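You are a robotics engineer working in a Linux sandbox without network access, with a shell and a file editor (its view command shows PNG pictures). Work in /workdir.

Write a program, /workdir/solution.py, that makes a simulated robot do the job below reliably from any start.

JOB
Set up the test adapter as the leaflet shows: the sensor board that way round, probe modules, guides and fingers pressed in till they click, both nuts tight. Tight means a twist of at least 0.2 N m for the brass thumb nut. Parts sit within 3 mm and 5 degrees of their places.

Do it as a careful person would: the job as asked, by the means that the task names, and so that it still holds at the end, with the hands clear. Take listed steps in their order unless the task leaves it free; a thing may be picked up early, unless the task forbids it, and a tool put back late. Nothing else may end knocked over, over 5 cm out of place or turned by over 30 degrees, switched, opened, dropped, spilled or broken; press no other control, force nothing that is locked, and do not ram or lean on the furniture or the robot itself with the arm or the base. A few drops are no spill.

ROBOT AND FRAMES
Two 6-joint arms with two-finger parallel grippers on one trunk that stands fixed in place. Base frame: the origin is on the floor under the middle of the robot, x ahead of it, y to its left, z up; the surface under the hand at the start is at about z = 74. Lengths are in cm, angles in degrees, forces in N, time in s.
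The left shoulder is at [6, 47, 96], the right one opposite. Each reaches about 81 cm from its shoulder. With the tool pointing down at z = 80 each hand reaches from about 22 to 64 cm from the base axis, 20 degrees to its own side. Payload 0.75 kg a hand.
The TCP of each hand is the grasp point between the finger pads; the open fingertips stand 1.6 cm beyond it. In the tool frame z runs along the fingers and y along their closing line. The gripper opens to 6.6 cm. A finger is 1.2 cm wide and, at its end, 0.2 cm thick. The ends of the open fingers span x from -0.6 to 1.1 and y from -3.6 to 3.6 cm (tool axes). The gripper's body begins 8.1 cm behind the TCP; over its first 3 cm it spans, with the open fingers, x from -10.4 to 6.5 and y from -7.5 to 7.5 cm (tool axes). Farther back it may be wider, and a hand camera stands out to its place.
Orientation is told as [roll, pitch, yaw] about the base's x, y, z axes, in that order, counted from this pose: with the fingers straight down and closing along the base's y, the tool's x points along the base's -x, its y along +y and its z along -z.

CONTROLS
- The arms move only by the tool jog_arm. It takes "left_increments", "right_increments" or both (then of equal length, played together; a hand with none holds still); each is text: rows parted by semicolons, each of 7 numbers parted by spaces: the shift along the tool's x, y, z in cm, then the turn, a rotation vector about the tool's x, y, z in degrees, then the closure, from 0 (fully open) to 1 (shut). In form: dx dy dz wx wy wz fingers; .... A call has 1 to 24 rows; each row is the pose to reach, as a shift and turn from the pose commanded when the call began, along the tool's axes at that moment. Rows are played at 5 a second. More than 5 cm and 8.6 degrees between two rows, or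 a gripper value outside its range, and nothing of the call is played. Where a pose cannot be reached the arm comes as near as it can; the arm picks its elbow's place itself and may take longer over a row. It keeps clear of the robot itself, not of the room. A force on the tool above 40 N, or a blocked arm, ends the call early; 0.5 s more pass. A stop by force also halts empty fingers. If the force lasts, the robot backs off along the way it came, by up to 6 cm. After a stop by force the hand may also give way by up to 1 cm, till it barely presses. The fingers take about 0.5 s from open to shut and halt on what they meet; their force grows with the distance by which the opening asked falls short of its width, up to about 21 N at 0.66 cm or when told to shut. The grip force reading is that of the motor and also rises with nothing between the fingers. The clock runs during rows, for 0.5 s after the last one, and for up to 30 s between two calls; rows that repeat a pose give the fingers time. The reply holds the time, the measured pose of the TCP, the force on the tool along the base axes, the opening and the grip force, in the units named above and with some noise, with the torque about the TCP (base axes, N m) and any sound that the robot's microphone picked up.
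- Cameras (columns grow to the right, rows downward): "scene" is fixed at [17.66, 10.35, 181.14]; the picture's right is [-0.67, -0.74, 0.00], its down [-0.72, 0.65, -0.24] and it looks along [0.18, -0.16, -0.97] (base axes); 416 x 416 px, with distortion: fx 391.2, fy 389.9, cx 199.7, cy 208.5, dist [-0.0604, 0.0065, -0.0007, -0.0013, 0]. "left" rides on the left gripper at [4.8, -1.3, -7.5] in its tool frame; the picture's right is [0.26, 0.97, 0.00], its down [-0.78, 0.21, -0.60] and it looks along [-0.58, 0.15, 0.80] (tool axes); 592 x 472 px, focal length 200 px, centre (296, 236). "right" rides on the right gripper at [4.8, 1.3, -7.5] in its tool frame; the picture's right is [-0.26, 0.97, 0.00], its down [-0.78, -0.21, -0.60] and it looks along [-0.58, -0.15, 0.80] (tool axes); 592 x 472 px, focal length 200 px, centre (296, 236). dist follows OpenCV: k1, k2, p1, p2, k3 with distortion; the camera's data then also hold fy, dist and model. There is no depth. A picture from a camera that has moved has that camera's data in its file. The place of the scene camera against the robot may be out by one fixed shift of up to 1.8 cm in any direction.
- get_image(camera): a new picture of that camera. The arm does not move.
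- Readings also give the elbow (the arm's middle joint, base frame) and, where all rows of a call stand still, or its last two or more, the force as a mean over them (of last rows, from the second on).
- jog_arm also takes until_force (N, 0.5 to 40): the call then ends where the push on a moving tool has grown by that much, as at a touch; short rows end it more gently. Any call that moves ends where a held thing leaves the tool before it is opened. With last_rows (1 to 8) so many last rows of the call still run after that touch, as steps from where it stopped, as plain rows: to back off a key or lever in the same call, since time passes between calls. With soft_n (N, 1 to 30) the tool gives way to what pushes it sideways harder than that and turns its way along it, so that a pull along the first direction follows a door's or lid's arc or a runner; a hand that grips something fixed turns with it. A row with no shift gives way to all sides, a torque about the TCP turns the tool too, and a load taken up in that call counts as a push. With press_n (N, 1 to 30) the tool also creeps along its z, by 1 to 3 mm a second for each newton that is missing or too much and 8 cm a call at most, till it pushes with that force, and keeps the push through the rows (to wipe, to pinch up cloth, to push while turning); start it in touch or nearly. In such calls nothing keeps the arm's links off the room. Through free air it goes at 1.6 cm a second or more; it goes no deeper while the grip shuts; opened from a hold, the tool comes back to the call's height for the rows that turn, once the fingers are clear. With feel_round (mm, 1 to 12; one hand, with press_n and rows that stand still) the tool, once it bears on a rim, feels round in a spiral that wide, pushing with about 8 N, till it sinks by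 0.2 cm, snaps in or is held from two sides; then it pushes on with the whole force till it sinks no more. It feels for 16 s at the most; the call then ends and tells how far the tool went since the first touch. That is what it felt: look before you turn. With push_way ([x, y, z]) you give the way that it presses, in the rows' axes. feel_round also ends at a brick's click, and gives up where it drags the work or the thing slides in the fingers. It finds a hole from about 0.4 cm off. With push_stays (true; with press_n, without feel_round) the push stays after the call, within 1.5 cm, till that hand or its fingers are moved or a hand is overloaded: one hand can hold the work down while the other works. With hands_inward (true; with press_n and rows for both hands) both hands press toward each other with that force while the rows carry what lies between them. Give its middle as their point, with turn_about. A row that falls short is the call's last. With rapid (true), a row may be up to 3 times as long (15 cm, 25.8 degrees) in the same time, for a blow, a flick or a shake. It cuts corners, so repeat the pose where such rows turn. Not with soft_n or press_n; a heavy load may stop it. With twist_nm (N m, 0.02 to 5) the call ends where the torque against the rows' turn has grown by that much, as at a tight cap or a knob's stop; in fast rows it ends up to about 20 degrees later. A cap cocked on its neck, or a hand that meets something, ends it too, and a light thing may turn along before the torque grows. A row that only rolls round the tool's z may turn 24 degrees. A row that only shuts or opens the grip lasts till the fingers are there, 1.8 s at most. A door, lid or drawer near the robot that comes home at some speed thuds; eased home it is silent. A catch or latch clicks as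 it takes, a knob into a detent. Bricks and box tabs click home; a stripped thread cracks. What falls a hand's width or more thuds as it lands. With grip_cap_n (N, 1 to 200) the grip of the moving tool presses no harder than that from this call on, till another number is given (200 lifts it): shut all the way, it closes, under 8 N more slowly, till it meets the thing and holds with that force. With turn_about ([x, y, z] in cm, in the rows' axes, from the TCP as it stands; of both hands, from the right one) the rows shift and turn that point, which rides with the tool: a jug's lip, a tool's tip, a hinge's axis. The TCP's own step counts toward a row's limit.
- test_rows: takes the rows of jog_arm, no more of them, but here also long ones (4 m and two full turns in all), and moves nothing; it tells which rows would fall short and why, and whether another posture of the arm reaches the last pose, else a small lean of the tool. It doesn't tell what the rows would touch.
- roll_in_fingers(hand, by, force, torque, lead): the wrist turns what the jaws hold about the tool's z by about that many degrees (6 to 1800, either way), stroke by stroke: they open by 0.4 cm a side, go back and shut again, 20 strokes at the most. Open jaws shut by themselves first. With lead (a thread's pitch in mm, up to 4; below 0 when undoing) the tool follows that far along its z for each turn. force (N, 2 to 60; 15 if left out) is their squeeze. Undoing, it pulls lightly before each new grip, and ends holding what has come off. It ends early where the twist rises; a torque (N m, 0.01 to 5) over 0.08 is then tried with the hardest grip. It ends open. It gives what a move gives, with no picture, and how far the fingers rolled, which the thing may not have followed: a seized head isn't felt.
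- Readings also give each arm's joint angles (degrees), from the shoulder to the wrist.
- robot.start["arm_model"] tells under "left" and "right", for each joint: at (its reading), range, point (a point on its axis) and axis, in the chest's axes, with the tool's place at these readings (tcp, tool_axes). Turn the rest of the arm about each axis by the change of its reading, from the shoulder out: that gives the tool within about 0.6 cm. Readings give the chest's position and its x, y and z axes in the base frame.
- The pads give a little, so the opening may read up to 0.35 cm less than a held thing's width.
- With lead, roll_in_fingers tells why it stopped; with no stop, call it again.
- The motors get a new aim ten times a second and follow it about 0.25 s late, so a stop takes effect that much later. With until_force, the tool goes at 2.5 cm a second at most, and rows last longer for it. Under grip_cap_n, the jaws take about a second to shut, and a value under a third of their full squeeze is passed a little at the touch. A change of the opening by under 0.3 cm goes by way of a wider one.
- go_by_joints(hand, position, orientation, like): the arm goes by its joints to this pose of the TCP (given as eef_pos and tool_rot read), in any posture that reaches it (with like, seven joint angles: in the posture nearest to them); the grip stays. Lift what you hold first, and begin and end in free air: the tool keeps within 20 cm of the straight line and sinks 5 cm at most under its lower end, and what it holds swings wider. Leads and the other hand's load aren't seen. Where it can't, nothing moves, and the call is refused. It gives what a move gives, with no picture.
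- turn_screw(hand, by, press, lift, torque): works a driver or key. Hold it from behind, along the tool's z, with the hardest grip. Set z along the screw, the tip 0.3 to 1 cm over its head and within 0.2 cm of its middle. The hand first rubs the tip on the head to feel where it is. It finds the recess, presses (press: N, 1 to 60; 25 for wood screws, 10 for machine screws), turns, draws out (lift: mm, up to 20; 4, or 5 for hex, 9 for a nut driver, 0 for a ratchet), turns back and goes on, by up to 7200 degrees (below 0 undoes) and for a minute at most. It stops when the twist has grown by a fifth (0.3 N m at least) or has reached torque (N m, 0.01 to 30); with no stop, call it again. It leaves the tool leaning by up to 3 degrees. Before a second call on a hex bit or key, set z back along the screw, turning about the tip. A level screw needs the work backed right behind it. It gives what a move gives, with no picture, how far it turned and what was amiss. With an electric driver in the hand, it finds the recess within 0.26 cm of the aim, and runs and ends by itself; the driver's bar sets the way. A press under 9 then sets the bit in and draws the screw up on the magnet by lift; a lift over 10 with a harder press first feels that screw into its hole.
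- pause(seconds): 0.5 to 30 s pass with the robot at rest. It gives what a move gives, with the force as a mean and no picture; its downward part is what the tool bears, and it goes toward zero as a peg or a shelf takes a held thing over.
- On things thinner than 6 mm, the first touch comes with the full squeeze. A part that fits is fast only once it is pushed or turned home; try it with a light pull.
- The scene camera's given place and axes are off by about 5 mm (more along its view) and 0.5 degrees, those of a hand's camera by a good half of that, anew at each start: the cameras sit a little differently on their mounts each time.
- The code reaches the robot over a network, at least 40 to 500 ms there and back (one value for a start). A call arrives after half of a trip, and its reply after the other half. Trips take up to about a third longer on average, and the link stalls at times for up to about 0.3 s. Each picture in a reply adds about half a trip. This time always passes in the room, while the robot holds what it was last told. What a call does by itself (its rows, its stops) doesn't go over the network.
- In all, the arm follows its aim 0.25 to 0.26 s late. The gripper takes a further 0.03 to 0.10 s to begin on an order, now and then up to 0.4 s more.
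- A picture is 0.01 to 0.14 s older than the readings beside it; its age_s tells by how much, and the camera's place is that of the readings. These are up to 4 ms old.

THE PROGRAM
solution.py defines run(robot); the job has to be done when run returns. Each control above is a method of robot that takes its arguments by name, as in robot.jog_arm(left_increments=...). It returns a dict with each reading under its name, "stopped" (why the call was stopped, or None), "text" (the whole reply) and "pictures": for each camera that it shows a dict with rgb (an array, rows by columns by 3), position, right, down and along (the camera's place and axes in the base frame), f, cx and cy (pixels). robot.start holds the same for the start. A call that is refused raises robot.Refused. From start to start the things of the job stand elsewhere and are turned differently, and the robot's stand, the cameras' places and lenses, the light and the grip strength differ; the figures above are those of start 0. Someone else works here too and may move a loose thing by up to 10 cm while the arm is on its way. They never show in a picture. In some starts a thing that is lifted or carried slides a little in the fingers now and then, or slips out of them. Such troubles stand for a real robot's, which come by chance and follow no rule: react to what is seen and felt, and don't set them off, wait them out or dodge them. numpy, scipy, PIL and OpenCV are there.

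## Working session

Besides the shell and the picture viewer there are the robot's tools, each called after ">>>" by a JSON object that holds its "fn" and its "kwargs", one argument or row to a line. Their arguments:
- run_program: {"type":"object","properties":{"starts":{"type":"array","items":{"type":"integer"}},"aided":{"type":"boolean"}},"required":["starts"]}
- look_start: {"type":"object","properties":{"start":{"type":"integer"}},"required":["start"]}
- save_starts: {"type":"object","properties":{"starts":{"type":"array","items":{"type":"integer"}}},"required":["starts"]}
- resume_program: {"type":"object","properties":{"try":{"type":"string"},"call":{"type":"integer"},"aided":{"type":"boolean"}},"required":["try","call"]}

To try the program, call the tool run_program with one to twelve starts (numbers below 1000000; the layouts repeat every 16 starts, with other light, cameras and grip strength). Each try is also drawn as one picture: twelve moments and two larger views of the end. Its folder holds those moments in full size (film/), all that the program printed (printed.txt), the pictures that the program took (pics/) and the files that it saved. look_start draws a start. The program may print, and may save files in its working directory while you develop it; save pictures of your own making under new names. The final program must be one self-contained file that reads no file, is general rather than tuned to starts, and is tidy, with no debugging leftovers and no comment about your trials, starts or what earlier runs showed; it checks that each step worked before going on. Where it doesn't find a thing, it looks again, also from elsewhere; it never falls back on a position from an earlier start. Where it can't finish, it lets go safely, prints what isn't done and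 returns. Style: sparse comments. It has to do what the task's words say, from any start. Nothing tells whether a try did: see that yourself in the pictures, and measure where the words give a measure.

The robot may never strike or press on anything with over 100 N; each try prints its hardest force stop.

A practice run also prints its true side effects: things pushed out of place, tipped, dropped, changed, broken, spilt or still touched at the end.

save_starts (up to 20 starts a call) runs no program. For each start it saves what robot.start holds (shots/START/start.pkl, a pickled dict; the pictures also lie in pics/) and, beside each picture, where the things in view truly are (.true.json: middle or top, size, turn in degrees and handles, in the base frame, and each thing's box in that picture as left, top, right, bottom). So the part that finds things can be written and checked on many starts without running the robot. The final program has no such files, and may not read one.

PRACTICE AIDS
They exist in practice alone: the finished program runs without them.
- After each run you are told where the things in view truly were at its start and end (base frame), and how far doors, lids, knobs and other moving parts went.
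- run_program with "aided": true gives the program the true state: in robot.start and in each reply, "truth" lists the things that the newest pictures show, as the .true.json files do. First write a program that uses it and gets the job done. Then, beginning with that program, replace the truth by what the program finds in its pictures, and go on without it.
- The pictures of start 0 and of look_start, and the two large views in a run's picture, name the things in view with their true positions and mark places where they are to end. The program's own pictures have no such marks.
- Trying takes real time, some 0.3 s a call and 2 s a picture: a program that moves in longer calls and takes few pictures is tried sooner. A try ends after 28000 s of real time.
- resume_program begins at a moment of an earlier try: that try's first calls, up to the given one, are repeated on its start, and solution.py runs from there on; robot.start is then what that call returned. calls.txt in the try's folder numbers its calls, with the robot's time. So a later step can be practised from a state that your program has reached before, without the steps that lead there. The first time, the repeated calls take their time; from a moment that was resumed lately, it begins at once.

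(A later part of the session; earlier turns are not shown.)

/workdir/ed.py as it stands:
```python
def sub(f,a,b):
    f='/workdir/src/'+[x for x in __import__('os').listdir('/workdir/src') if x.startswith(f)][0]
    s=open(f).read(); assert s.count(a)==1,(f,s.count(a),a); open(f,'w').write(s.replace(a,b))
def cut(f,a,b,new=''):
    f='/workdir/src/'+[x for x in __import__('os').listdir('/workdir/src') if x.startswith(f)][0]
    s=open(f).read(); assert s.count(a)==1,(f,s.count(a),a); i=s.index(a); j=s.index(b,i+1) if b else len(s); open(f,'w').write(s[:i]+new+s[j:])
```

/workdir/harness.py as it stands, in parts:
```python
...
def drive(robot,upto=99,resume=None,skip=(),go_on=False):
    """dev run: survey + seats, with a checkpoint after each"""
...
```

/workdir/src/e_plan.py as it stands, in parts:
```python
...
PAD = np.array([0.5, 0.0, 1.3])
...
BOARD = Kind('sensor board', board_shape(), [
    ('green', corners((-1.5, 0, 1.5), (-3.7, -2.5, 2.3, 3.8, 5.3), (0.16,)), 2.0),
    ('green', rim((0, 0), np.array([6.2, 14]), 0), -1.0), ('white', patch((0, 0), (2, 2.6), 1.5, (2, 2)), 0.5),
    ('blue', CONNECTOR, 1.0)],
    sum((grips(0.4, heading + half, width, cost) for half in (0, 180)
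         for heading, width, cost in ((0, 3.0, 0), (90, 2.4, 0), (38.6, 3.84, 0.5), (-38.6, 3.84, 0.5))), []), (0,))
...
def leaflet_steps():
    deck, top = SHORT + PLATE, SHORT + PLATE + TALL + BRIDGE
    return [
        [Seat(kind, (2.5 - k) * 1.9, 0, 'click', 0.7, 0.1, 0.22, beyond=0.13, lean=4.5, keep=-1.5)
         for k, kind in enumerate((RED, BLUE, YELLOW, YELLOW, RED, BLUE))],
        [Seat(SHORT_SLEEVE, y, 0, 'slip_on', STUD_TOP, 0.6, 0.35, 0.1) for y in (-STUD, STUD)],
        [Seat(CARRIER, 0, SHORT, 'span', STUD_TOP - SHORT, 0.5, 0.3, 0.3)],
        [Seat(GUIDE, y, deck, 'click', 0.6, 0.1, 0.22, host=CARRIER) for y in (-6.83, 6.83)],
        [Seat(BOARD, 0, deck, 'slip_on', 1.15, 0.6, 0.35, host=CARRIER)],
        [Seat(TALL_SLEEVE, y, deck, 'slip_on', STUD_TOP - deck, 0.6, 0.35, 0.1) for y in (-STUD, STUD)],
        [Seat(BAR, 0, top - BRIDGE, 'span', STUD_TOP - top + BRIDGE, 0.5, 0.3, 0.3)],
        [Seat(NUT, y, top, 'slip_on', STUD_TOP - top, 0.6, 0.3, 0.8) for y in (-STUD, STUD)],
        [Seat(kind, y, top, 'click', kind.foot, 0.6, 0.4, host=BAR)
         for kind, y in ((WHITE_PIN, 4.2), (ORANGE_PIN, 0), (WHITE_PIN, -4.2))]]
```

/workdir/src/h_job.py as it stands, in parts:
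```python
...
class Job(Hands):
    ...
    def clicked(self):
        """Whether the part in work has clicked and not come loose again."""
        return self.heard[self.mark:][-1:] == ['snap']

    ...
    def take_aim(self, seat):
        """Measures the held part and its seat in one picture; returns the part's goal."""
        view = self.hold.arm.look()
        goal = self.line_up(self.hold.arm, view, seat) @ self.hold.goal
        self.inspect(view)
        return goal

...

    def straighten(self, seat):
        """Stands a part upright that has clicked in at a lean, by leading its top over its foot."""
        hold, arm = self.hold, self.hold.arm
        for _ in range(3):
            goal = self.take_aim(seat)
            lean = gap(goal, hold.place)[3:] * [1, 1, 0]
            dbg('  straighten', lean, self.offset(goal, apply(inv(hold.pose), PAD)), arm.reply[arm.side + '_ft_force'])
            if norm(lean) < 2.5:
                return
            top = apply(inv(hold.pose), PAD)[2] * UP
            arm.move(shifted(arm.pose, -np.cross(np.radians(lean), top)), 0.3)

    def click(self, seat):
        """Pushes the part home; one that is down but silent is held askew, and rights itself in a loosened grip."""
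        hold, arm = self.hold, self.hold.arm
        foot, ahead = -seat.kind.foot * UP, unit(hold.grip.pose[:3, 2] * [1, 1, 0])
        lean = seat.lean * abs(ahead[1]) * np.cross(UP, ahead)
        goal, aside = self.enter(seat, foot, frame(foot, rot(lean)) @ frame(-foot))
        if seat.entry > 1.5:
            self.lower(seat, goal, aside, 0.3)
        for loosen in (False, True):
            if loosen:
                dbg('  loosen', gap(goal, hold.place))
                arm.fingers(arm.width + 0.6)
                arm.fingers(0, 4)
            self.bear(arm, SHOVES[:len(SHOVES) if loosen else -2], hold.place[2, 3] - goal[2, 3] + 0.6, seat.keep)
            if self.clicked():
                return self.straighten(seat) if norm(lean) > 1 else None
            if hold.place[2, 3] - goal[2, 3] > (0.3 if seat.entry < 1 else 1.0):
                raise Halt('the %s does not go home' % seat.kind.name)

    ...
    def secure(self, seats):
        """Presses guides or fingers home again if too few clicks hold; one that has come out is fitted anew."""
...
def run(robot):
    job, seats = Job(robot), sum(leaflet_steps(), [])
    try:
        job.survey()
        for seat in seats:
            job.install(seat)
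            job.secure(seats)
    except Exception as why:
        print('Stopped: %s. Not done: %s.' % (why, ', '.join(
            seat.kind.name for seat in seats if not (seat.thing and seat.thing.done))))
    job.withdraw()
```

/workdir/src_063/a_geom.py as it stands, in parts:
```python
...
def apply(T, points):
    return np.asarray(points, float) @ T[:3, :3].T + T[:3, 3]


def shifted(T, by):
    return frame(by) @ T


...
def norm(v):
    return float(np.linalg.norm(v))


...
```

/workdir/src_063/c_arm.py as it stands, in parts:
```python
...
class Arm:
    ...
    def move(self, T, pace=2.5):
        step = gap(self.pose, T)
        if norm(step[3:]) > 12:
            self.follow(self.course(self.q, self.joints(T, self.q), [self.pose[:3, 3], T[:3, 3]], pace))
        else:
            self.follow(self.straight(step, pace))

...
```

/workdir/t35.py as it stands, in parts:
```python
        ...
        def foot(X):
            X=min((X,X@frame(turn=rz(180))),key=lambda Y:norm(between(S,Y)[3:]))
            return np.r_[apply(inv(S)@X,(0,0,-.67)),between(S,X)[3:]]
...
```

```bash
cd /workdir && cat src/c_arm.py
```

```text
# ------------------------------------------------------------------ the hand

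OPEN = 6.6
BLADE = np.array([(-0.23, 0.05, 1.7), (0.75, 0.05, 1.7), (-0.23, 0.25, 1.7), (0.75, 0.25, 1.7), (2.15, 0.45, -4.0),
                  (2.15, 2.67, -4.0), (-2.65, 0.7, -5.1), (-2.4, 0.75, -5.7), (-2.0, 2.7, -5.5)])
KNUCKLE = np.array([(x, d, z) for x, z in ((2.15, -4.0), (2.5, -4.7), (2.58, -5.4), (2.3, -5.8), (0, -5.9))
                    for d in (0.55, 2.75)])
SLIDE = np.array([(x, d, z) for x in (-1.9, 1.95) for d in (0.78, 2.75) for z in (-5.8, -7.4)])


def on_finger(points, width, sign):
    return (np.asarray(points, float) + [0, width / 2, 0]) * [1, sign, 1]


def finger_edges(width):
    shape = Shape()
    for sign in (-1, 1):
        shape.line(*on_finger([(0.71, 0.57, 1.72), (1.48, 1.97, -1.78)], width, sign))
        shape.line(*on_finger([(-0.23, 0.09, 1.72), (-2.41, 0.68, -4.28)], width, sign))
        shape.line(*on_finger([(0.71, 0.05, 1.72), (-0.23, 0.05, 1.72)], width, sign), 2.0)
    return shape


class Halt(Exception):
    """A step did not work out."""


class Missing(Halt):
    """A search found nothing."""


# ------------------------------------------------------------------- the arm

STIFFNESS = np.radians([77.0, 260.0, 220.0, 48.0, 80.0, 12.0])
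LIMITS = np.array([[-170, 170], [-100, 68.8], [22, 160], [-168, 168], [-100, 121], [-168, 168]])


def pose_read(reply, side):
    turn = Rotation.from_euler('xyz', reply[side + '_tool_rot'], degrees=True).as_matrix()
    return frame(reply[side + '_eef_pos'], turn @ DOWN)


def gap(A, B):
    """Shift and turn from A to B along the base's axes."""
    return np.r_[B[:3, 3] - A[:3, 3], unrot(B[:3, :3] @ A[:3, :3].T)]


class Arm:
    """One arm. Poses are true ones: the readings with the joints' offsets added.

    Friction leaves each joint a dead band round its aim; lean tells at which end of it the joint rests.
    """

    def __init__(self, robot, side, heard):
        self.robot, self.side, self.heard = robot, side, heard
        self.shoulder = sided(side, frame(SHOULDER))[:3, 3]
        self.nominal = inv(pose_read(robot.start, side)) @ View(robot.start['pictures'][side]).pose
        self.errors = np.zeros(12)
        self.take(robot.start)
        self.aim, self.lean, self.lost = self.q.copy(), np.zeros(6), True
        self.trim, self.closure, self.slope = np.zeros((2, 6)), 0.0, UP

    def take(self, reply):
        self.fuse(np.delete(reply[self.side + '_joint angles'], 2).astype(float), pose_read(reply, self.side))
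        self.width = float(reply[self.side + '_width'])
        self.heard += re.findall('snap|pop', str(reply.get('heard')))
        self.reply = reply

    def fuse(self, q, T):
        weight = 1 / np.r_[[0.015] * 3, [0.05] * 3]
        A = np.vstack([jacobian(self.side, q) * weight[:, None], np.eye(6) / 0.08])
        self.q = q + np.linalg.lstsq(A, np.r_[gap(forward(self.side, q), T) * weight, np.zeros(6)], rcond=None)[0]

    @property
    def pose(self):
        return forward(self.side, self.q + self.errors[:6])

    def camera(self, errors=None):
        errors = self.errors if errors is None else errors
        return forward(self.side, self.q + errors[:6]) @ nudge(self.nominal, errors[6:])

    def joints(self, T, near=None):
        return joints_for(self.side, T, None if near is None else near + self.errors[:6]) - self.errors[:6]

    def view_of(self, picture):
        view = View(picture)
        self.fuse(self.q, view.pose @ inv(self.nominal))
        view.pose = nudge(self.nominal, self.errors[6:])
        mask = np.zeros_like(view.free)
        for part in (BLADE, KNUCKLE, SLIDE):
            for sign in (-1, 1):
                outline = np.clip(view.project(on_finger(part, self.width, sign)), -5000, 5000)
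                cv2.fillConvexPoly(mask, cv2.convexHull(np.rint(outline).astype(np.int32)), 1)
        view.free[cv2.dilate(mask, np.ones((7, 7), np.uint8)) > 0] = 0
        view.pose = self.camera()
        return view

    def look(self):
        return self.view_of(self.robot.get_image(camera=self.side)['pictures'][self.side])

    def silhouette(self, view):
        """The pixels of another camera's view that this arm may cover."""
        mask = np.zeros_like(view.free)
        hand = apply(self.pose, [(0, 0, -HAND), (-9, 0, -11), (2, 0, -8), (0, 0, -3)])
        chain = np.vstack([self.shoulder - 15 * UP, self.shoulder, self.reply[self.side + '_elbow'], hand])
        for point in apply(inv(view.pose), np.linspace(chain[:-1], chain[1:], 8).reshape(-1, 3)):
            if point[2] > 10:
                cv2.circle(mask, tuple(int(v) for v in view.pixels(point)), int(9.5 * view.focal[0] / point[2]), 1, -1)
        return mask

    def band(self, q):
        """Middle and half width of each joint's dead band, which follow the arm's weight."""
        J = jacobian(self.side, q)
        elbow = 30.6 * np.sin(np.radians(q[1] + 11.2))
        wrist = norm(wrist_of(self.side, forward(self.side, q))[:2])
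        sag = 0.12 + 0.02 * elbow + 0.0112 * wrist + 0.25 * max(-J[2, 4], 0)
        middle = np.array([0, -sag, -0.42, 1.1 * J[2, 3], 0.4 * J[2, 4], 0])
        return middle, np.array([0.13, 0.1 + 0.68 * sag, 0.4, 0.15, 0.19, 0.14])

    def send(self, aims):
        """Plays joint aims in one call; returns whether it ran to its end."""
        start = forward(self.side, self.aim)
        rows = ';'.join(' '.join('%.4f' % v for v in np.r_[between(start, forward(self.side, q)), self.closure])
                        for q in aims)
        reply = self.robot.jog_arm(**{self.side + '_increments': rows})
        self.aim = np.array(aims[-1])
        self.take(reply)
        if reply['stopped'] or 'out of reach' in reply['text']:
            self.aim, self.lean, self.lost = self.q + self.band(self.q)[0], np.zeros(6), True
            return False
        return True

    def play(self, aims):
        """Sends the aims in as many rows and calls as the limits ask for."""
        rows, last = [], self.aim
        for q in aims:
            step = gap(forward(self.side, last), forward(self.side, q))
            n = int(max(norm(step[:3]) / 4.5, norm(step[3:]) / 7.8, np.abs(q - last).max() / 12)) + 1
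            rows += [last + (q - last) * k / n for k in range(1, n + 1)]
            last = q
        rows += 3 * [last] * bool(last[2] < 36)  # a nearly straight arm takes longer to settle
        for part in np.array_split(np.array(rows), -(-len(rows) // 24)):
            if not self.send(part):
                raise Halt(str(self.reply['stopped'] or 'the %s hand fell short' % self.side).split(';')[0])

    def regain(self):
        """Makes the commanded pose known again; the hand must be in free air."""
        aim = self.q + self.band(self.q)[0]
        aim[2] = max(aim[2], LIMITS[2, 0] + 4)
        T = forward(self.side, aim)
        turn = Rotation.from_matrix(T[:3, :3] @ DOWN).as_euler('xyz', degrees=True)
        try:
            self.take(self.robot.go_by_joints(hand=self.side, position=T[:3, 3].tolist(), orientation=turn.tolist(),
                                              like=np.insert(aim, 2, 0).tolist()))
        except self.robot.Refused:
            return
        self.aim, self.lean, self.lost = aim, np.zeros(6), False

    def offset(self, q, lean):
        """How far the aim must lie from q for the joints to come to rest there from that side."""
        middle, half = self.band(q)
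        return middle + 0.95 * half * lean + (self.trim[0] * (1 - lean) + self.trim[1] * (1 + lean)) / 2

    def follow(self, path, width=None):
        """Moves along joint angles, taking up each joint's dead band."""
        if self.lost:
            self.regain()
        aims, last, path = [], self.q, np.array(path)
        if width is not None:
            self.closure, aims = float(np.clip(1 - width / OPEN, 0, 1)), [self.aim] * 2
        for k, q in enumerate(path):
            ahead = path[min(k + 1, len(path) - 1):] - last
            first = ahead[(np.abs(ahead) > 0.06).argmax(0), np.arange(6)]
            lean = np.where(np.abs(first) > 0.06, np.sign(first), self.lean)
            if k == 0 and (lean != self.lean)[:3].any():
                aims.append(last + 0.9 * self.offset(last, lean) + 0.1 * self.offset(last, self.lean))
            aims.append(q + self.offset(q, lean))
            self.lean, last = lean, q
        self.play(aims)

    def outward(self, T):
        return unit(np.r_[T[:2, 3] - self.shoulder[:2], 0])

    def slope_at(self, T):
        """A way up from T, per cm of height, along which the elbow keeps turning to one side."""
        out, q = self.outward(T), self.joints(T, self.q)
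        up, near = ((self.joints(shifted(T, 0.3 * way), q) - q)[2] / 0.3 for way in (UP, -out))
        lean = max(0.0, 0.055 + (up + 0.2) / max(near, 0.5))
        if lean > 0.22 or q[2] < 33:
            lean = np.clip(-0.055 + (up - 0.2) / max(near, 0.5), -0.22, 0)
        return UP + lean * out

    def rise(self, T, height):
        """Goes to a place over T from which every joint comes down to it from one definite side."""
        low = self.joints(T, self.q)
        step = self.joints(shifted(T, height * self.slope), low) - low
        goal = low + np.where(np.abs(step) < 0.3, np.where(step < -0.15, -0.3, 0.3), step)
        self.follow([self.q + (goal - self.q) * t for t in (0.35, 0.7, 0.9, 1.0)])

    def land(self, T):
        """Comes down the slope to T in free air; what each joint then lacks teaches the trim."""
        height, start = max(self.pose[2, 3] - T[2, 3], 0.1), self.q
        heights = np.linspace(height, 0, int(height / 0.25) + 2)
        line = np.array([self.joints(shifted(T, h * self.slope), start) for h in heights])
        aside = np.clip((heights / height - 0.4) / 0.6, 0, 1)[:, None] * (start - line[0])
        self.follow(np.clip(line + aside, np.minimum(start, line[-1]), np.maximum(start, line[-1]))[1:])
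        for j in np.flatnonzero(np.abs(line[-1] - start) > 0.12):
            side, lack = int(self.lean[j] > 0), np.clip(line[-1, j] - self.q[j], -0.35, 0.35)
            self.trim[side, j] = np.clip(self.trim[side, j] + 0.4 * lack, -0.6, 0.6)

    def hover(self, T, point, height, tolerance):
        """Lands over T, anew till that point of the tool lies on the slope down to it; returns how high it then is."""
        self.slope = self.slope_at(shifted(T, (height / 2 + 0.5) * UP))
        for k in range(4):
            self.rise(shifted(T, height * self.slope), 1.6)
            self.land(shifted(T, height * self.slope))
            off = apply(self.pose, point) - apply(T, point)
            dbg('   hover', off - off[2] * self.slope * [1, 1, 0], 'slant %.2f' % (self.slope @ self.outward(T)), self.reply[self.side + '_ft_force'][2])
            if norm(off - off[2] * self.slope) < tolerance + 0.02 * k:
                break
        return off[2]

    def slide(self, depth):
        """Goes on down the slope after a landing, with the joints' friction as it is."""
        step = self.joints(shifted(self.pose, -depth * self.slope), self.q) - self.q
        self.ramp(self.aim + step, int(abs(depth) / 0.25) + 1)

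    def straight(self, step, pace):
        """Joint angles along a straight line, easing out."""
        A, q, path = self.pose, self.q, []
        n = int(max(norm(step[:3]) / pace, norm(step[3:]) / 4) * 1.4) + 2
        for t in np.sin(np.arange(1, n + 1) / n * np.pi / 2):
            q = self.joints(frame(A[:3, 3] + t * step[:3], rot(t * step[3:]) @ A[:3, :3]), q)
            q[2] = max(q[2], LIMITS[2, 0] - 2)
            path.append(q)
        return path

    def course(self, q0, q1, places, pace=3.5, turning=(0.0, 1.0)):
        """Joint angles that lead the TCP through the places while the wrist's joints turn evenly."""
        places = np.array(places)
        lengths = np.r_[0, np.cumsum(np.linalg.norm(np.diff(places, axis=0), axis=1) + 1e-6)]
        turn = np.abs(q1 - q0).max() / (turning[1] - turning[0])
        n = int(max(lengths[-1] / pace, turn / 7) * 1.25) + 3
        offsets, path, q = self.errors[:6], [], q0 + self.errors[:6]
        for s in np.arange(1, n) / n:
            t = s - 0.1 * np.sin(2 * np.pi * s)
            place = np.array([np.interp(t * lengths[-1], lengths, places[:, i]) for i in range(3)])
            q = np.r_[q[:3], (q0 + offsets + np.interp(t, turning, (0, 1)) * (q1 - q0))[3:]]
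            for _ in range(12):
                wrist = wrist_of(self.side, frame(place, forward(self.side, q)[:3, :3]))
                wrist[:2] *= min(1.0, np.sqrt(max(60.15 ** 2 - wrist[2] ** 2, 1)) / norm(wrist[:2]))
                q[:3] += 0.7 * (arm_joints(wrist) - q[:3])
            path.append(q - offsets)
        return path + [q1]

    def move(self, T, pace=2.5):
        step = gap(self.pose, T)
        if norm(step[3:]) > 12:
            self.follow(self.course(self.q, self.joints(T, self.q), [self.pose[:3, 3], T[:3, 3]], pace))
        else:
            self.follow(self.straight(step, pace))

    def way(self, T, height):
        """Joint angles that lead up to that height, across and down to T."""
        here, there = self.pose[:3, 3], T[:3, 3]
        top = [np.r_[p[:2], max(height, p[2])] for p in (here, there)]
        lengths = np.array([top[0][2] - here[2], norm(top[1] - top[0]), top[1][2] - there[2]]) + 0.5
        turning = np.cumsum(lengths)[:2] / lengths.sum() + np.array([-0.3, 0.3]) * lengths[[0, 2]] / lengths.sum()
        return self.course(self.q, self.joints(T), [here, *top, there], turning=turning)

    def fingers(self, width, rows=3):
        self.closure = float(np.clip(1 - width / OPEN, 0, 1))
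        self.send([self.aim] * rows)

    def ramp(self, aim, rows=3):
        self.play([self.aim + (aim - self.aim) * k / rows for k in range(1, rows + 1)])

    def push(self, q, down, outward, at):
        """Aims beyond the joint angles q so that the hand, held there, bears on a point with that force.

        Only the shoulder gives; friction keeps the other joints from wandering.
        """
        J, force = jacobian(self.side, q + self.errors[:6]), outward * self.outward(self.pose) - down * UP
        moment = np.cross(at - self.pose[:3, 3], force)
        load = (np.degrees(J[:3].T @ force) + J[3:].T @ moment) / 100 / STIFFNESS
        self.lean = np.eye(6)[1]
        self.ramp(q + self.offset(q, self.lean) + load, 2)


class Rig:
    """Learns the joints' offsets, the cameras' mounts and the base plate's place from pictures of the plate."""

    def __init__(self, arms, base):
        self.arms = arms
        own = np.r_[0.5, 0.5, 0.5, 3.5, 3.5, 3.5, 0.3, 0.3, 0.35, 0.25, 0.25, 0.25]
        self.state = np.r_[np.zeros(24), base[:3, 3], yaw_of(base)]
        self.cov = np.diag(np.r_[own, own, 1.2, 1.2, 0.03, 2.5] ** 2)

    def base(self, state=None):
        state = self.state if state is None else state
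        return frame(state[24:27], rz(state[27]))

    def own(self, arm, state):
        k = 12 * self.arms.index(arm)
        return state[k:k + 12]

    def linear(self, seen):
        now = seen(self.state)
        return now, np.array([between(now, seen(self.state + 0.01 * e)) for e in np.eye(28)]).T / 0.01

    def update(self, seen, measured, noise):
        start = self.state
        for _ in range(2):
            now, H = self.linear(seen)
            gain = self.cov @ H.T @ np.linalg.inv(H @ self.cov @ H.T + noise)
            self.state = start + gain @ (between(now, measured) + H @ (self.state - start))
        self.cov = self.cov - gain @ H @ self.cov
        for arm in self.arms:
            arm.errors = self.own(arm, self.state).copy()

    def doubt(self, arm, T):
        """Covariance of a thing's pose as this arm's camera would tell it."""
        H = self.linear(lambda state: inv(arm.camera(self.own(arm, state))) @ T)[1]
        return H @ self.cov @ H.T

    def learn_mount(self, arm, picture):
        view = View(picture)
        view.pose, T = np.eye(4), inv(arm.nominal)
        weak = carried(spread([0.4] * 3, [0.3] * 3), T)
        fit = locate(view, finger_edges(arm.width), T, weak)
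        if fit.share > 0.75:
            self.update(lambda state: inv(nudge(arm.nominal, self.own(arm, state)[6:])), fit.pose,
                        np.linalg.inv(fit.info) + np.diag(np.square([0.02, 0.02, 0.02, 0.1, 0.1, 0.1])))
        return fit.share > 0.75

    def learn_base(self, arm, view, shape, others=()):
        """Fits the base plate in this view; returns its pose there, or None."""
        def seen(state):
            return inv(arm.camera(self.own(arm, state))) @ self.base(state)

        flex = carried(spread([0.07] * 3, [0.12] * 3), inv(arm.pose) @ self.base())
        H = self.linear(seen)[1]
        cov = H @ self.cov @ H.T + np.linalg.inv(flex)
        search = locate if np.sqrt(np.diag(cov)[:3].max()) > 0.2 else lambda *a: refine(*a[:3], *a[2:], (4, 3, 2, 2))
        fit = search(view, shape, self.base(), np.linalg.inv(2 * cov), others)
        if fit.share < 0.45 or fit.count < 25:
            return None
        measured = inv(view.pose) @ fit.pose
        self.update(seen, measured, 2 * np.linalg.inv(fit.info) + np.linalg.inv(flex))
        view.pose = arm.camera()
        return view.pose @ measured
```

```bash
cd /workdir && cat src/g_hands.py && cat t81.py
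```

```text
# ------------------------------------------------------- picking and carrying

class Hold:
    """A planned or made grip on a thing; pose is the thing's in the tool's frame, and goal where it is to go.

    With a rest, the goal is a place on the table on the way; without, it is the seat in the base plate's frame.
    """

    def __init__(self, arm, thing, grip, source, goal, rest=None):
        self.arm, self.thing, self.grip, self.source, self.goal, self.rest = arm, thing, grip, source, goal, rest
        self.pose, self.width, self.rough = inv(grip.pose), grip.width, grip.rough
        self.anchor, self.turned, self.tries = None, 0.0, 0

    @property
    def place(self):
        return self.arm.pose @ self.pose

    @property
    def empty(self):
        return self.arm.width < 0.2

    def mistrust(self):
        """Notes that the thing hangs in some unknown way, and so has to go back to the table."""
        self.rough, self.goal, self.rest, self.width = True, None, self.thing.rest, self.arm.width + 0.2

    def tool(self, T):
        return T @ inv(self.pose)


class Hands(Bench):
    """Chooses grips, picks things up and puts them down."""

    def stances(self, thing, pose, grips, spare, rise, pivot=0.0):
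        """For each arm and grip that suit the thing at that pose: the cost, the tool's pose and no rest."""
        room = Room(self.placed(thing) + [(thing.kind.shape, pose)])
        found = {(arm, grip): stance(arm, thing.kind.turns[:1 if grip.rough else None], pose, grip, room, spare, rise,
                                     pivot=pivot)
                 for arm in self.arms for grip in grips}
        return {key: (cost + key[1].cost, T, None) for key, (cost, T) in found.items() if T is not None}

    def cheapest(self, thing, pose, ends, bound=np.inf):
        """Of the grips that suit the end of a move, the best for the thing at that pose too: its cost and the move."""
        room, best = Room(self.placed(thing) + [(thing.kind.shape, pose)]), (bound, None)
        for (arm, grip), (cost, there, rest) in sorted(ends.items(), key=lambda item: item[1][0]):
            if cost < best[0]:
                more, here = stance(arm, thing.kind.turns, pose, grip, room, 1.2, 4, best[0] - cost)
                if here is not None:
                    best = cost + more, Hold(arm, thing, grip, here, there @ inv(grip.level.pose), rest)
        return best if best[1] else (np.inf, None)

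    def free_places(self, thing, rest):
        """Poses on the bare mat, well clear of the other things."""
        room, poses = Room(self.placed(thing)), []
        outline = apply(rest.pose, skin(thing.kind.shape)[::7]) * [1, 1, 0]
        outline = np.vstack([outline + step for step in corners((-1.5, 1.5), (-1.5, 1.5), (0,))])
        places = corners(np.arange(29, 52, 4.4), np.arange(-30, 31, 5), (TABLE,))
        for place in [place for place in places if all(norm(place[:2] - bad) > 3 for bad in self.shunned)]:
            for yaw in range(0, max(rest.span, 1), 30):
                level = frame(place, rz(yaw))
                ground = apply(level, outline)
                if ground[:, 0].min() > 23 and tint(self.scene, 'mat', ground[None])[0] > 0.9 \
                        and room.distance(thing.kind.shape, level @ rest.pose) > 3.5:
                    poses.append(level @ rest.pose)
        return poses

    def relay(self, thing, onward, bounds):
        """Ends of moves on the table, for the arms and grips in bounds, from which the onward moves can be made.

        onward holds the ends of these for each way to lie; an end has to cost less than its bound.
        """
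        ends, bounds, base = {}, dict(bounds), self.rig.base()
        for rest in [rest for rest in onward if rest.steady and onward[rest] and bounds]:
            for pose in self.free_places(thing, rest):
                more = 0.02 * (norm(gap(pose, thing.pose)[:2]) + norm(gap(pose, base)[:2]))
                more += self.cheapest(thing, pose, onward[rest], max(bounds.values()) - more)[0]
                room = Room(self.placed(thing) + [(thing.kind.shape, pose)])
                for (arm, grip), bound in bounds.items():
                    left = bound - more - grip.cost
                    if left > 0:
                        cost, T = stance(arm, thing.kind.turns, pose, grip.level, room, 1.2, 4, left)
                        if T is not None:
                            ends[arm, grip] = more + grip.cost + cost, T, rest
                            bounds[arm, grip] = ends[arm, grip][0] - 0.1
            if ends:
                break
        return ends

    def salvage(self, thing):
        """A move by any grip, for a thing that lies awkwardly; it has no goal yet."""
        found = self.stances(thing, thing.pose, rough_grips(thing.kind.shape, thing.rest), 0.6, 4)
        if not found:
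            thing.astray = True
            self.misses.append((thing.rest, thing.pose))
            raise Halt('no grip gets at the %s' % thing.kind.name)
        (arm, grip), (_, T, _) = min(found.items(), key=lambda item: item[1][0] + 0.3 * item[0][1].width)
        dbg('salvage', arm.side, grip.heading, grip.tilt, grip.width)
        return Hold(arm, thing, grip, T, None, thing.rest)

    def plan(self, thing, seat):
        """The next move of a thing: to its seat, or else to a place on the table from which it can go on."""
        if thing.fumbles > 1 and thing.holder is None and thing.kind not in TOPS:
            return self.salvage(thing)
        base, rests = self.rig.base(), thing.kind.rests
        goal = base @ shifted(seat.pose, seat.release * UP)

        def at_seat(rest):
            return self.stances(thing, goal, [grip for grip in rest.grips if not grip.cant], 0.3,
                                seat.entry + 2 - seat.release, 5.0 * (seat.way == 'click'))

        cost, hold = self.cheapest(thing, thing.pose, at_seat(thing.rest))
        dbg('plan', thing.kind.name, 'direct %.2f' % cost, hold and (hold.arm.side, hold.grip.heading, hold.grip.tilt))
        if hold:
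            hold.goal = shifted(inv(base) @ hold.goal, -seat.release * UP)
        if cost < 4.3:
            return hold
        bound, onward = np.clip(cost - 2.5, 4.3, 25), {rest: at_seat(rest) for rest in rests}
        if not any(onward.values()):
            raise Halt('no hand gets to the seat of the %s' % thing.kind.name)
        starts = {key: bound - start[0] + key[1].cost
                  for key, start in self.stances(thing, thing.pose, thing.rest.grips, 1.2, 4).items()}
        hold = self.cheapest(thing, thing.pose, self.relay(thing, onward, starts))[1] or hold
        for rest in [rest for rest in [thing.rest] + rests[1:2] if rest.steady and starts]:
            if hold is None:
                ends = self.relay(thing, onward, {(arm, grip): 16 for arm in self.arms for grip in rest.grips})
                hold = self.cheapest(thing, thing.pose, self.relay(thing, {rest: ends}, starts))[1]
        if hold is None:
            return self.salvage(thing)
        dbg(hold.rest and say('  staged', rests.index(hold.rest), hold.arm.side, hold.grip.heading, hold.grip.tilt, hold.grip.cant, hold.goal[:3, 3], '%.0f' % yaw_of(hold.goal @ inv(hold.rest.pose))))
        return hold

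    def opening(self, arm, T, widths, margin):
        """The widest of these openings at which the fingers have room."""
        room, widths = Room(self.placed()), np.minimum(widths, OPEN)
        clear = np.array([room.clearance(arm.side, T, width)[0] for width in widths])
        return widths[clear >= min(margin, clear[0] - 0.03)].max()

    def pick(self, hold, lift):
        arm, thing, grip = hold.arm, hold.thing, hold.grip
        own, T = inv(thing.pose) @ hold.source, hold.source
        width = self.opening(arm, T, grip.width + np.array([1.2, 1.7, 2.2]) - 0.6 * grip.rough, 0.4)
        thing.fumbles += 1
        self.widen(arm, width)
        for _ in range(2):
            self.go(arm, shifted(T, 4 * UP))
            if not grip.rough:
                self.sight(arm, thing)
            T, before = thing.pose @ own, T
            if norm(gap(before, T)[:2]) < 0.9:
                break
        if strain(arm, T) == np.inf or min(Room(self.placed()).clearance(arm.side, T, width - 0.2)) < -0.25:
            raise Halt('the %s needs another grip' % thing.kind.name)
        arm.slide(arm.hover(T, PAD, 1.8, 0.16))
        arm.fingers(0, 4)
        dbg('grip', '%.2f of %.2f' % (arm.width, grip.width), gap(T, arm.pose))
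        if grip.rough and arm.width > 0.3:
            hold.mistrust()
        if not -0.38 < arm.width - hold.width < 0.25:
            thing.astray = arm.width < 0.5 or thing.holder is None
            self.misses.append((thing.rest, thing.pose))
            arm.fingers(width)
            raise Halt('the grip on the %s went wrong' % thing.kind.name)
        hold.pose = shifted(inv(grip.pose), (apply(inv(arm.pose) @ T, PAD) - PAD) * [1, 0, 1])
        self.hold, thing.holder, thing.fumbles = hold, None, 0
        arm.move(shifted(arm.pose, lift * UP), 1.5)
        if self.inspect(arm.look()) < (0.25 if thing.kind in TOPS or thing.kind is GUIDE else 0.42):
            hold.mistrust()

    def inspect(self, view):
        """Measures how the thing has slid and pivoted between the pads; returns how well that was seen."""
        hold, pad = self.hold, frame(PAD)
        if hold.empty:
            raise Halt('the %s has left the fingers' % hold.thing.kind.name)
        if hold.rough:
            return 1.0
        if hold.arm.width < hold.width - 0.9:
            hold.mistrust()
            raise Halt('the %s has slid round in the fingers' % hold.thing.kind.name)
        own = hold.grip.pose @ pad
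        step = between(pad, hold.pose @ own) * [1, 0, 1, 0, 1, 0]
        step[:3] = step[:3] if hold.anchor is None else hold.anchor
        prior = nudge(pad, step) @ inv(own)

        def measure(slide, pivot, twist=0.25):
            cov = np.linalg.inv(carried(spread(slide, 0.03, slide, twist, pivot, twist), inv(pad) @ prior))
            cov[4:, 4:] += np.diag([(hold.grip.cant / 2) ** 2, 4.0 * hold.grip.cornered])
            return locate(view, hold.thing.kind.shape, hold.arm.pose @ prior, np.linalg.inv(cov), self.placed())

        fit = first = measure(*((0.14, 1.5) if hold.anchor is None else (0.06, 4.0)))
        for play in ((0.4, 10.0), (0.25, 15.0, 6.0), (0.5, 30.0)):
            other = measure(*play)
            fit = other if other.share > fit.share + 0.1 and other.count > fit.count else fit
            if fit.share > 0.62:
                break
        hold.pose = inv(hold.arm.pose) @ fit.pose
        step = between(pad, hold.pose @ own)
        hold.turned = norm(step[3:])
        if fit is not first or hold.anchor is None:
            hold.anchor = step[:3] * [1, 0, 1]
        dbg('  held %.2f %.2f n %d' % (first.share, fit.share, fit.count), step, hold.arm.width, snap('held', view, [(hold.thing.kind.shape, fit.pose)]))
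        return fit.share

    def let_go(self, pose):
        """Opens the fingers as far as there is room and draws the hand back; the thing is then at that pose."""
        hold, arm = self.hold, self.hold.arm
        width = self.opening(arm, arm.pose, hold.width + np.array([0.5, 0.8, 1.1, 1.4]), 0.15)
        arm.fingers(width)
        dbg('  release %.2f %.2f' % (width, arm.width))
        if arm.width > width + 0.15:
            arm.fingers(arm.width + 0.4)
        hold.thing.pose, hold.thing.rest, self.hold = pose, hold.rest or hold.thing.kind.rests[0], None
        away = shifted(arm.pose, 2 * UP - 2 * arm.pose[:3, 2])
        try:
            arm.move(away, 1.5)
        except Halt:  # the robot may halt as the fingers lose touch with the thing
            arm.move(away, 1.5)

    def put_down(self):
        """Sets the held thing on the table: level, or as it hangs if it has turned too far in the fingers."""
        hold, arm = self.hold, self.hold.arm

        def on_table():
            planned, T = hold.goal @ hold.grip.level.pose, hold.tool(hold.goal)
            if hold.grip.cant or strain(arm, T) > strain(arm, planned) + 3 or norm(gap(planned, T)[3:]) > 15:
                T = planned
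            lowest = apply(T, np.vstack([TIP_CORNERS, apply(hold.pose, skin(hold.thing.kind.shape))]))[:, 2].min()
            return shifted(T, (TABLE - lowest) * UP)

        try:
            self.go(arm, shifted(on_table(), 2.5 * UP))
            self.inspect(arm.look())
            arm.slide(arm.hover(on_table(), PAD, 0.8, 0.4) + 0.12)
        except Halt:
            if hold.goal is not None and not hold.empty:
                self.shunned.append(hold.goal[:2, 3])
                hold.goal = None
            raise
        dbg('put', gap(arm.pose, on_table()), arm.reply[arm.side + '_ft_force'])
        askew = norm(gap(hold.goal, hold.place)[3:5]) > 20 + abs(hold.grip.cant)
        hold.thing.astray = askew or hold.rough or not hold.rest.steady
        self.let_go(shifted(hold.goal, (hold.place - hold.goal)[:3, 3] * [1, 1, 0]))

    def set_aside(self):
        """Puts the held thing on the table, where the hand can get at it again with ease."""
        hold, room = self.hold, Room(self.placed())
        handy, kind = sided(hold.arm.side, frame((38, -14, TABLE))), hold.thing.kind
        for rest in [hold.rest] if hold.rough else sorted(kind.rests, key=lambda rest: not rest.steady):
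            for pose in sorted(self.free_places(hold.thing, rest), key=lambda T: norm(gap(T, handy)[:2])):
                T = stance(hold.arm, kind.turns, pose, hold.grip.level, room, 1.2, 4, 2.5, 10.0)[1]
                if T is not None:
                    hold.goal, hold.rest = T @ inv(hold.grip.level.pose), rest
                    return self.put_down()
        raise Halt('there is no room for the %s' % kind.name)

    def recover(self):
        """Brings the hand into free air after a mishap; what it has lost or has to give up is then astray."""
        arm, hold = self.active, self.hold
        if arm is None:
            return
        arm.take(self.robot.pause(seconds=1.0))
        if hold and hold.empty:
            hold.thing.pose, hold.thing.astray, self.hold = hold.place, True, None
        if hold is None and arm.closure == 1 and arm.width > 0.4:
            arm.fingers(arm.width + 1)
        on_stud = self.hold and norm(hold.place[:2, 3] - self.rig.base()[:2, 3]) < 11
        rise = self.rig.base()[2, 3] + STUD_TOP + hold.thing.kind.foot + 1.2 - hold.place[2, 3] if on_stud else 0
        try:
            arm.move(shifted(arm.pose, np.clip(max(rise, 83 - arm.pose[2, 3]), 1.5, 11) * UP), 1.2)
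        except Halt:
            if self.hold is None:
                raise
            hold.thing.astray = True
            self.let_go(hold.place)
        if self.hold:
            self.inspect(arm.look())
exec(open('/workdir/spotlib.py').read())
import json
def dbg(*a):
    if a and a[0]=='examine': print('   ',*a[1:5])
# a picture of the built run: place the known stack by a free fit, then try the board's poses
job,seats=load(None,'061_start416','s10'); seat=seats[11]
B=job.rig.base(); stack=Shape().add(BASE.shape).add(CARRIER.shape,(0,0,SHORT))
for y in(-6.83,6.83): stack.add(GUIDE.shape,(0,y,2.6))
for k in ('545_left','572_right','581_right','588_right','603_left','608_left','616_left'):
    p=json.load(open('runs/063_start1009/pics/%s.json'%k)); p['rgb']=cv2.imread('runs/063_start1009/pics/%s.png'%k)[:,:,::-1]
    v=View(p); dark=cv2.morphologyEx((v.rgb.max(2)<60).astype(np.uint8),cv2.MORPH_OPEN,np.ones((15,15),np.uint8)); v.free[cv2.dilate(dark,np.ones((9,9),np.uint8))>0]=0
    T=B; best=None
    for s in (1,1,.5,.25,.1):
        info=carried(spread([.6*s]*3,[4*s]*3),inv(v.pose)@T)
        f=max((locate(v,stack,T,info*m,[(BOARD.shape,T@seat.pose)],6) for m in(1,.5,2)),key=lambda f:f.share*min(f.count,120)); T=f.pose
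    oth=[(BASE.shape,T),(CARRIER.shape,T@frame((0,0,SHORT)))]+[(GUIDE.shape,T@frame((0,y,2.6))) for y in(-6.83,6.83)]
    goal=T@seat.pose
    fits=[locate(v,BOARD.shape,goal,spread(.1,.1,.2,1.5,1.5,.7),oth),locate(v,BOARD.shape,shifted(goal,.5*UP),spread(.1,.1,.35,1.5,1.5,.7),oth)]+[locate(v,BOARD.shape,goal@frame((s*.45,0,.23),ry(-6*s)),spread(.2,.1,.04,.5,.7,.7),oth) for s in(-1,1)]
    print(k,'stack %.2f n%d'%(f.share,f.count)); 
    for g in fits: print('    %.2f n%d'%(g.share,g.count),between(goal,g.pose))
```

```bash
cd /workdir && grep -n "Seat(" src/e_plan.py | cut -c1-200 && cat > e31.py <<'EOF'
from ed import *
cut('h_','    def straighten(self, seat):','    def click(self, seat):','''    def straighten(self, seat):
        """Stands a part upright that has clicked in at a lean, by leading its top over its foot."""
        hold, arm = self.hold, self.hold.arm
        T, top = arm.pose, apply(inv(hold.pose), PAD)[2] * UP
        for _ in range(4):
            goal = self.take_aim(seat)
            lean = gap(goal, hold.place)[3:] * [1, 1, 0]
            dbg('  straighten', lean, top[2], gap(T, arm.pose)[:3], arm.reply[arm.side + '_ft_force'])
            if norm(lean) < 2.8 or not self.clicked():
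                return
            T = shifted(T, -np.cross(np.radians(lean), top))
            arm.move(T, 0.3)

''')
sub('e_','lean=4.5, keep','lean=5.0, keep')
sub('h_','''            job.secure(seats)
    except''','''            job.secure(seats)
        if job.unheard > 0:
            print('Not done for sure: %d of the parts that click in may not be fast.' % job.unheard)
    except''')
EOF
python3 e31.py && cat > exp.py <<'EOF'
def run(robot):
    k=int(abs(robot.start['left_eef_pos'][0]*100+robot.start['right_eef_pos'][1]*100))%3
    aim=Job.take_aim; first=[None]; click=Job.click
    def patched(self,seat):
        goal=aim(self,seat)
        if seat.kind is BOARD and k:
            first[0]=first[0] or self.hold
            if first[0] is self.hold:
                say('MISAIM',k); return shifted(goal,((-.42,.42)[k-1],0,0))
        return goal
    def weak(self,seat):
        if seat.lean: seat.lean=1.5
        return click(self,seat)
    Job.take_aim=patched; Job.click=weak
    drive(robot,upto=12,skip=(1,2,3,4,5))
EOF
python3 build.py >/dev/null; python3 lint.py solution.py; cp solution_dev.py solution.py
```

```text
282:        [Seat(kind, (2.5 - k) * 1.9, 0, 'click', 0.7, 0.1, 0.22, beyond=0.13, lean=4.5, keep=-1.5)
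284:        [Seat(SHORT_SLEEVE, y, 0, 'slip_on', STUD_TOP, 0.6, 0.35, 0.1) for y in (-STUD, STUD)],
285:        [Seat(CARRIER, 0, SHORT, 'span', STUD_TOP - SHORT, 0.5, 0.3, 0.3)],
286:        [Seat(GUIDE, y, deck, 'click', 0.6, 0.1, 0.22, host=CARRIER) for y in (-6.83, 6.83)],
287:        [Seat(BOARD, 0, deck, 'slip_on', 1.15, 0.6, 0.35, host=CARRIER)],
288:        [Seat(TALL_SLEEVE, y, deck, 'slip_on', STUD_TOP - deck, 0.6, 0.35, 0.1) for y in (-STUD, STUD)],
289:        [Seat(BAR, 0, top - BRIDGE, 'span', STUD_TOP - top + BRIDGE, 0.5, 0.3, 0.3)],
290:        [Seat(NUT, y, top, 'slip_on', STUD_TOP - top, 0.6, 0.3, 0.8) for y in (-STUD, STUD)],
291:        [Seat(kind, y, top, 'click', kind.foot, 0.6, 0.4, host=BAR)
long lines 0
```

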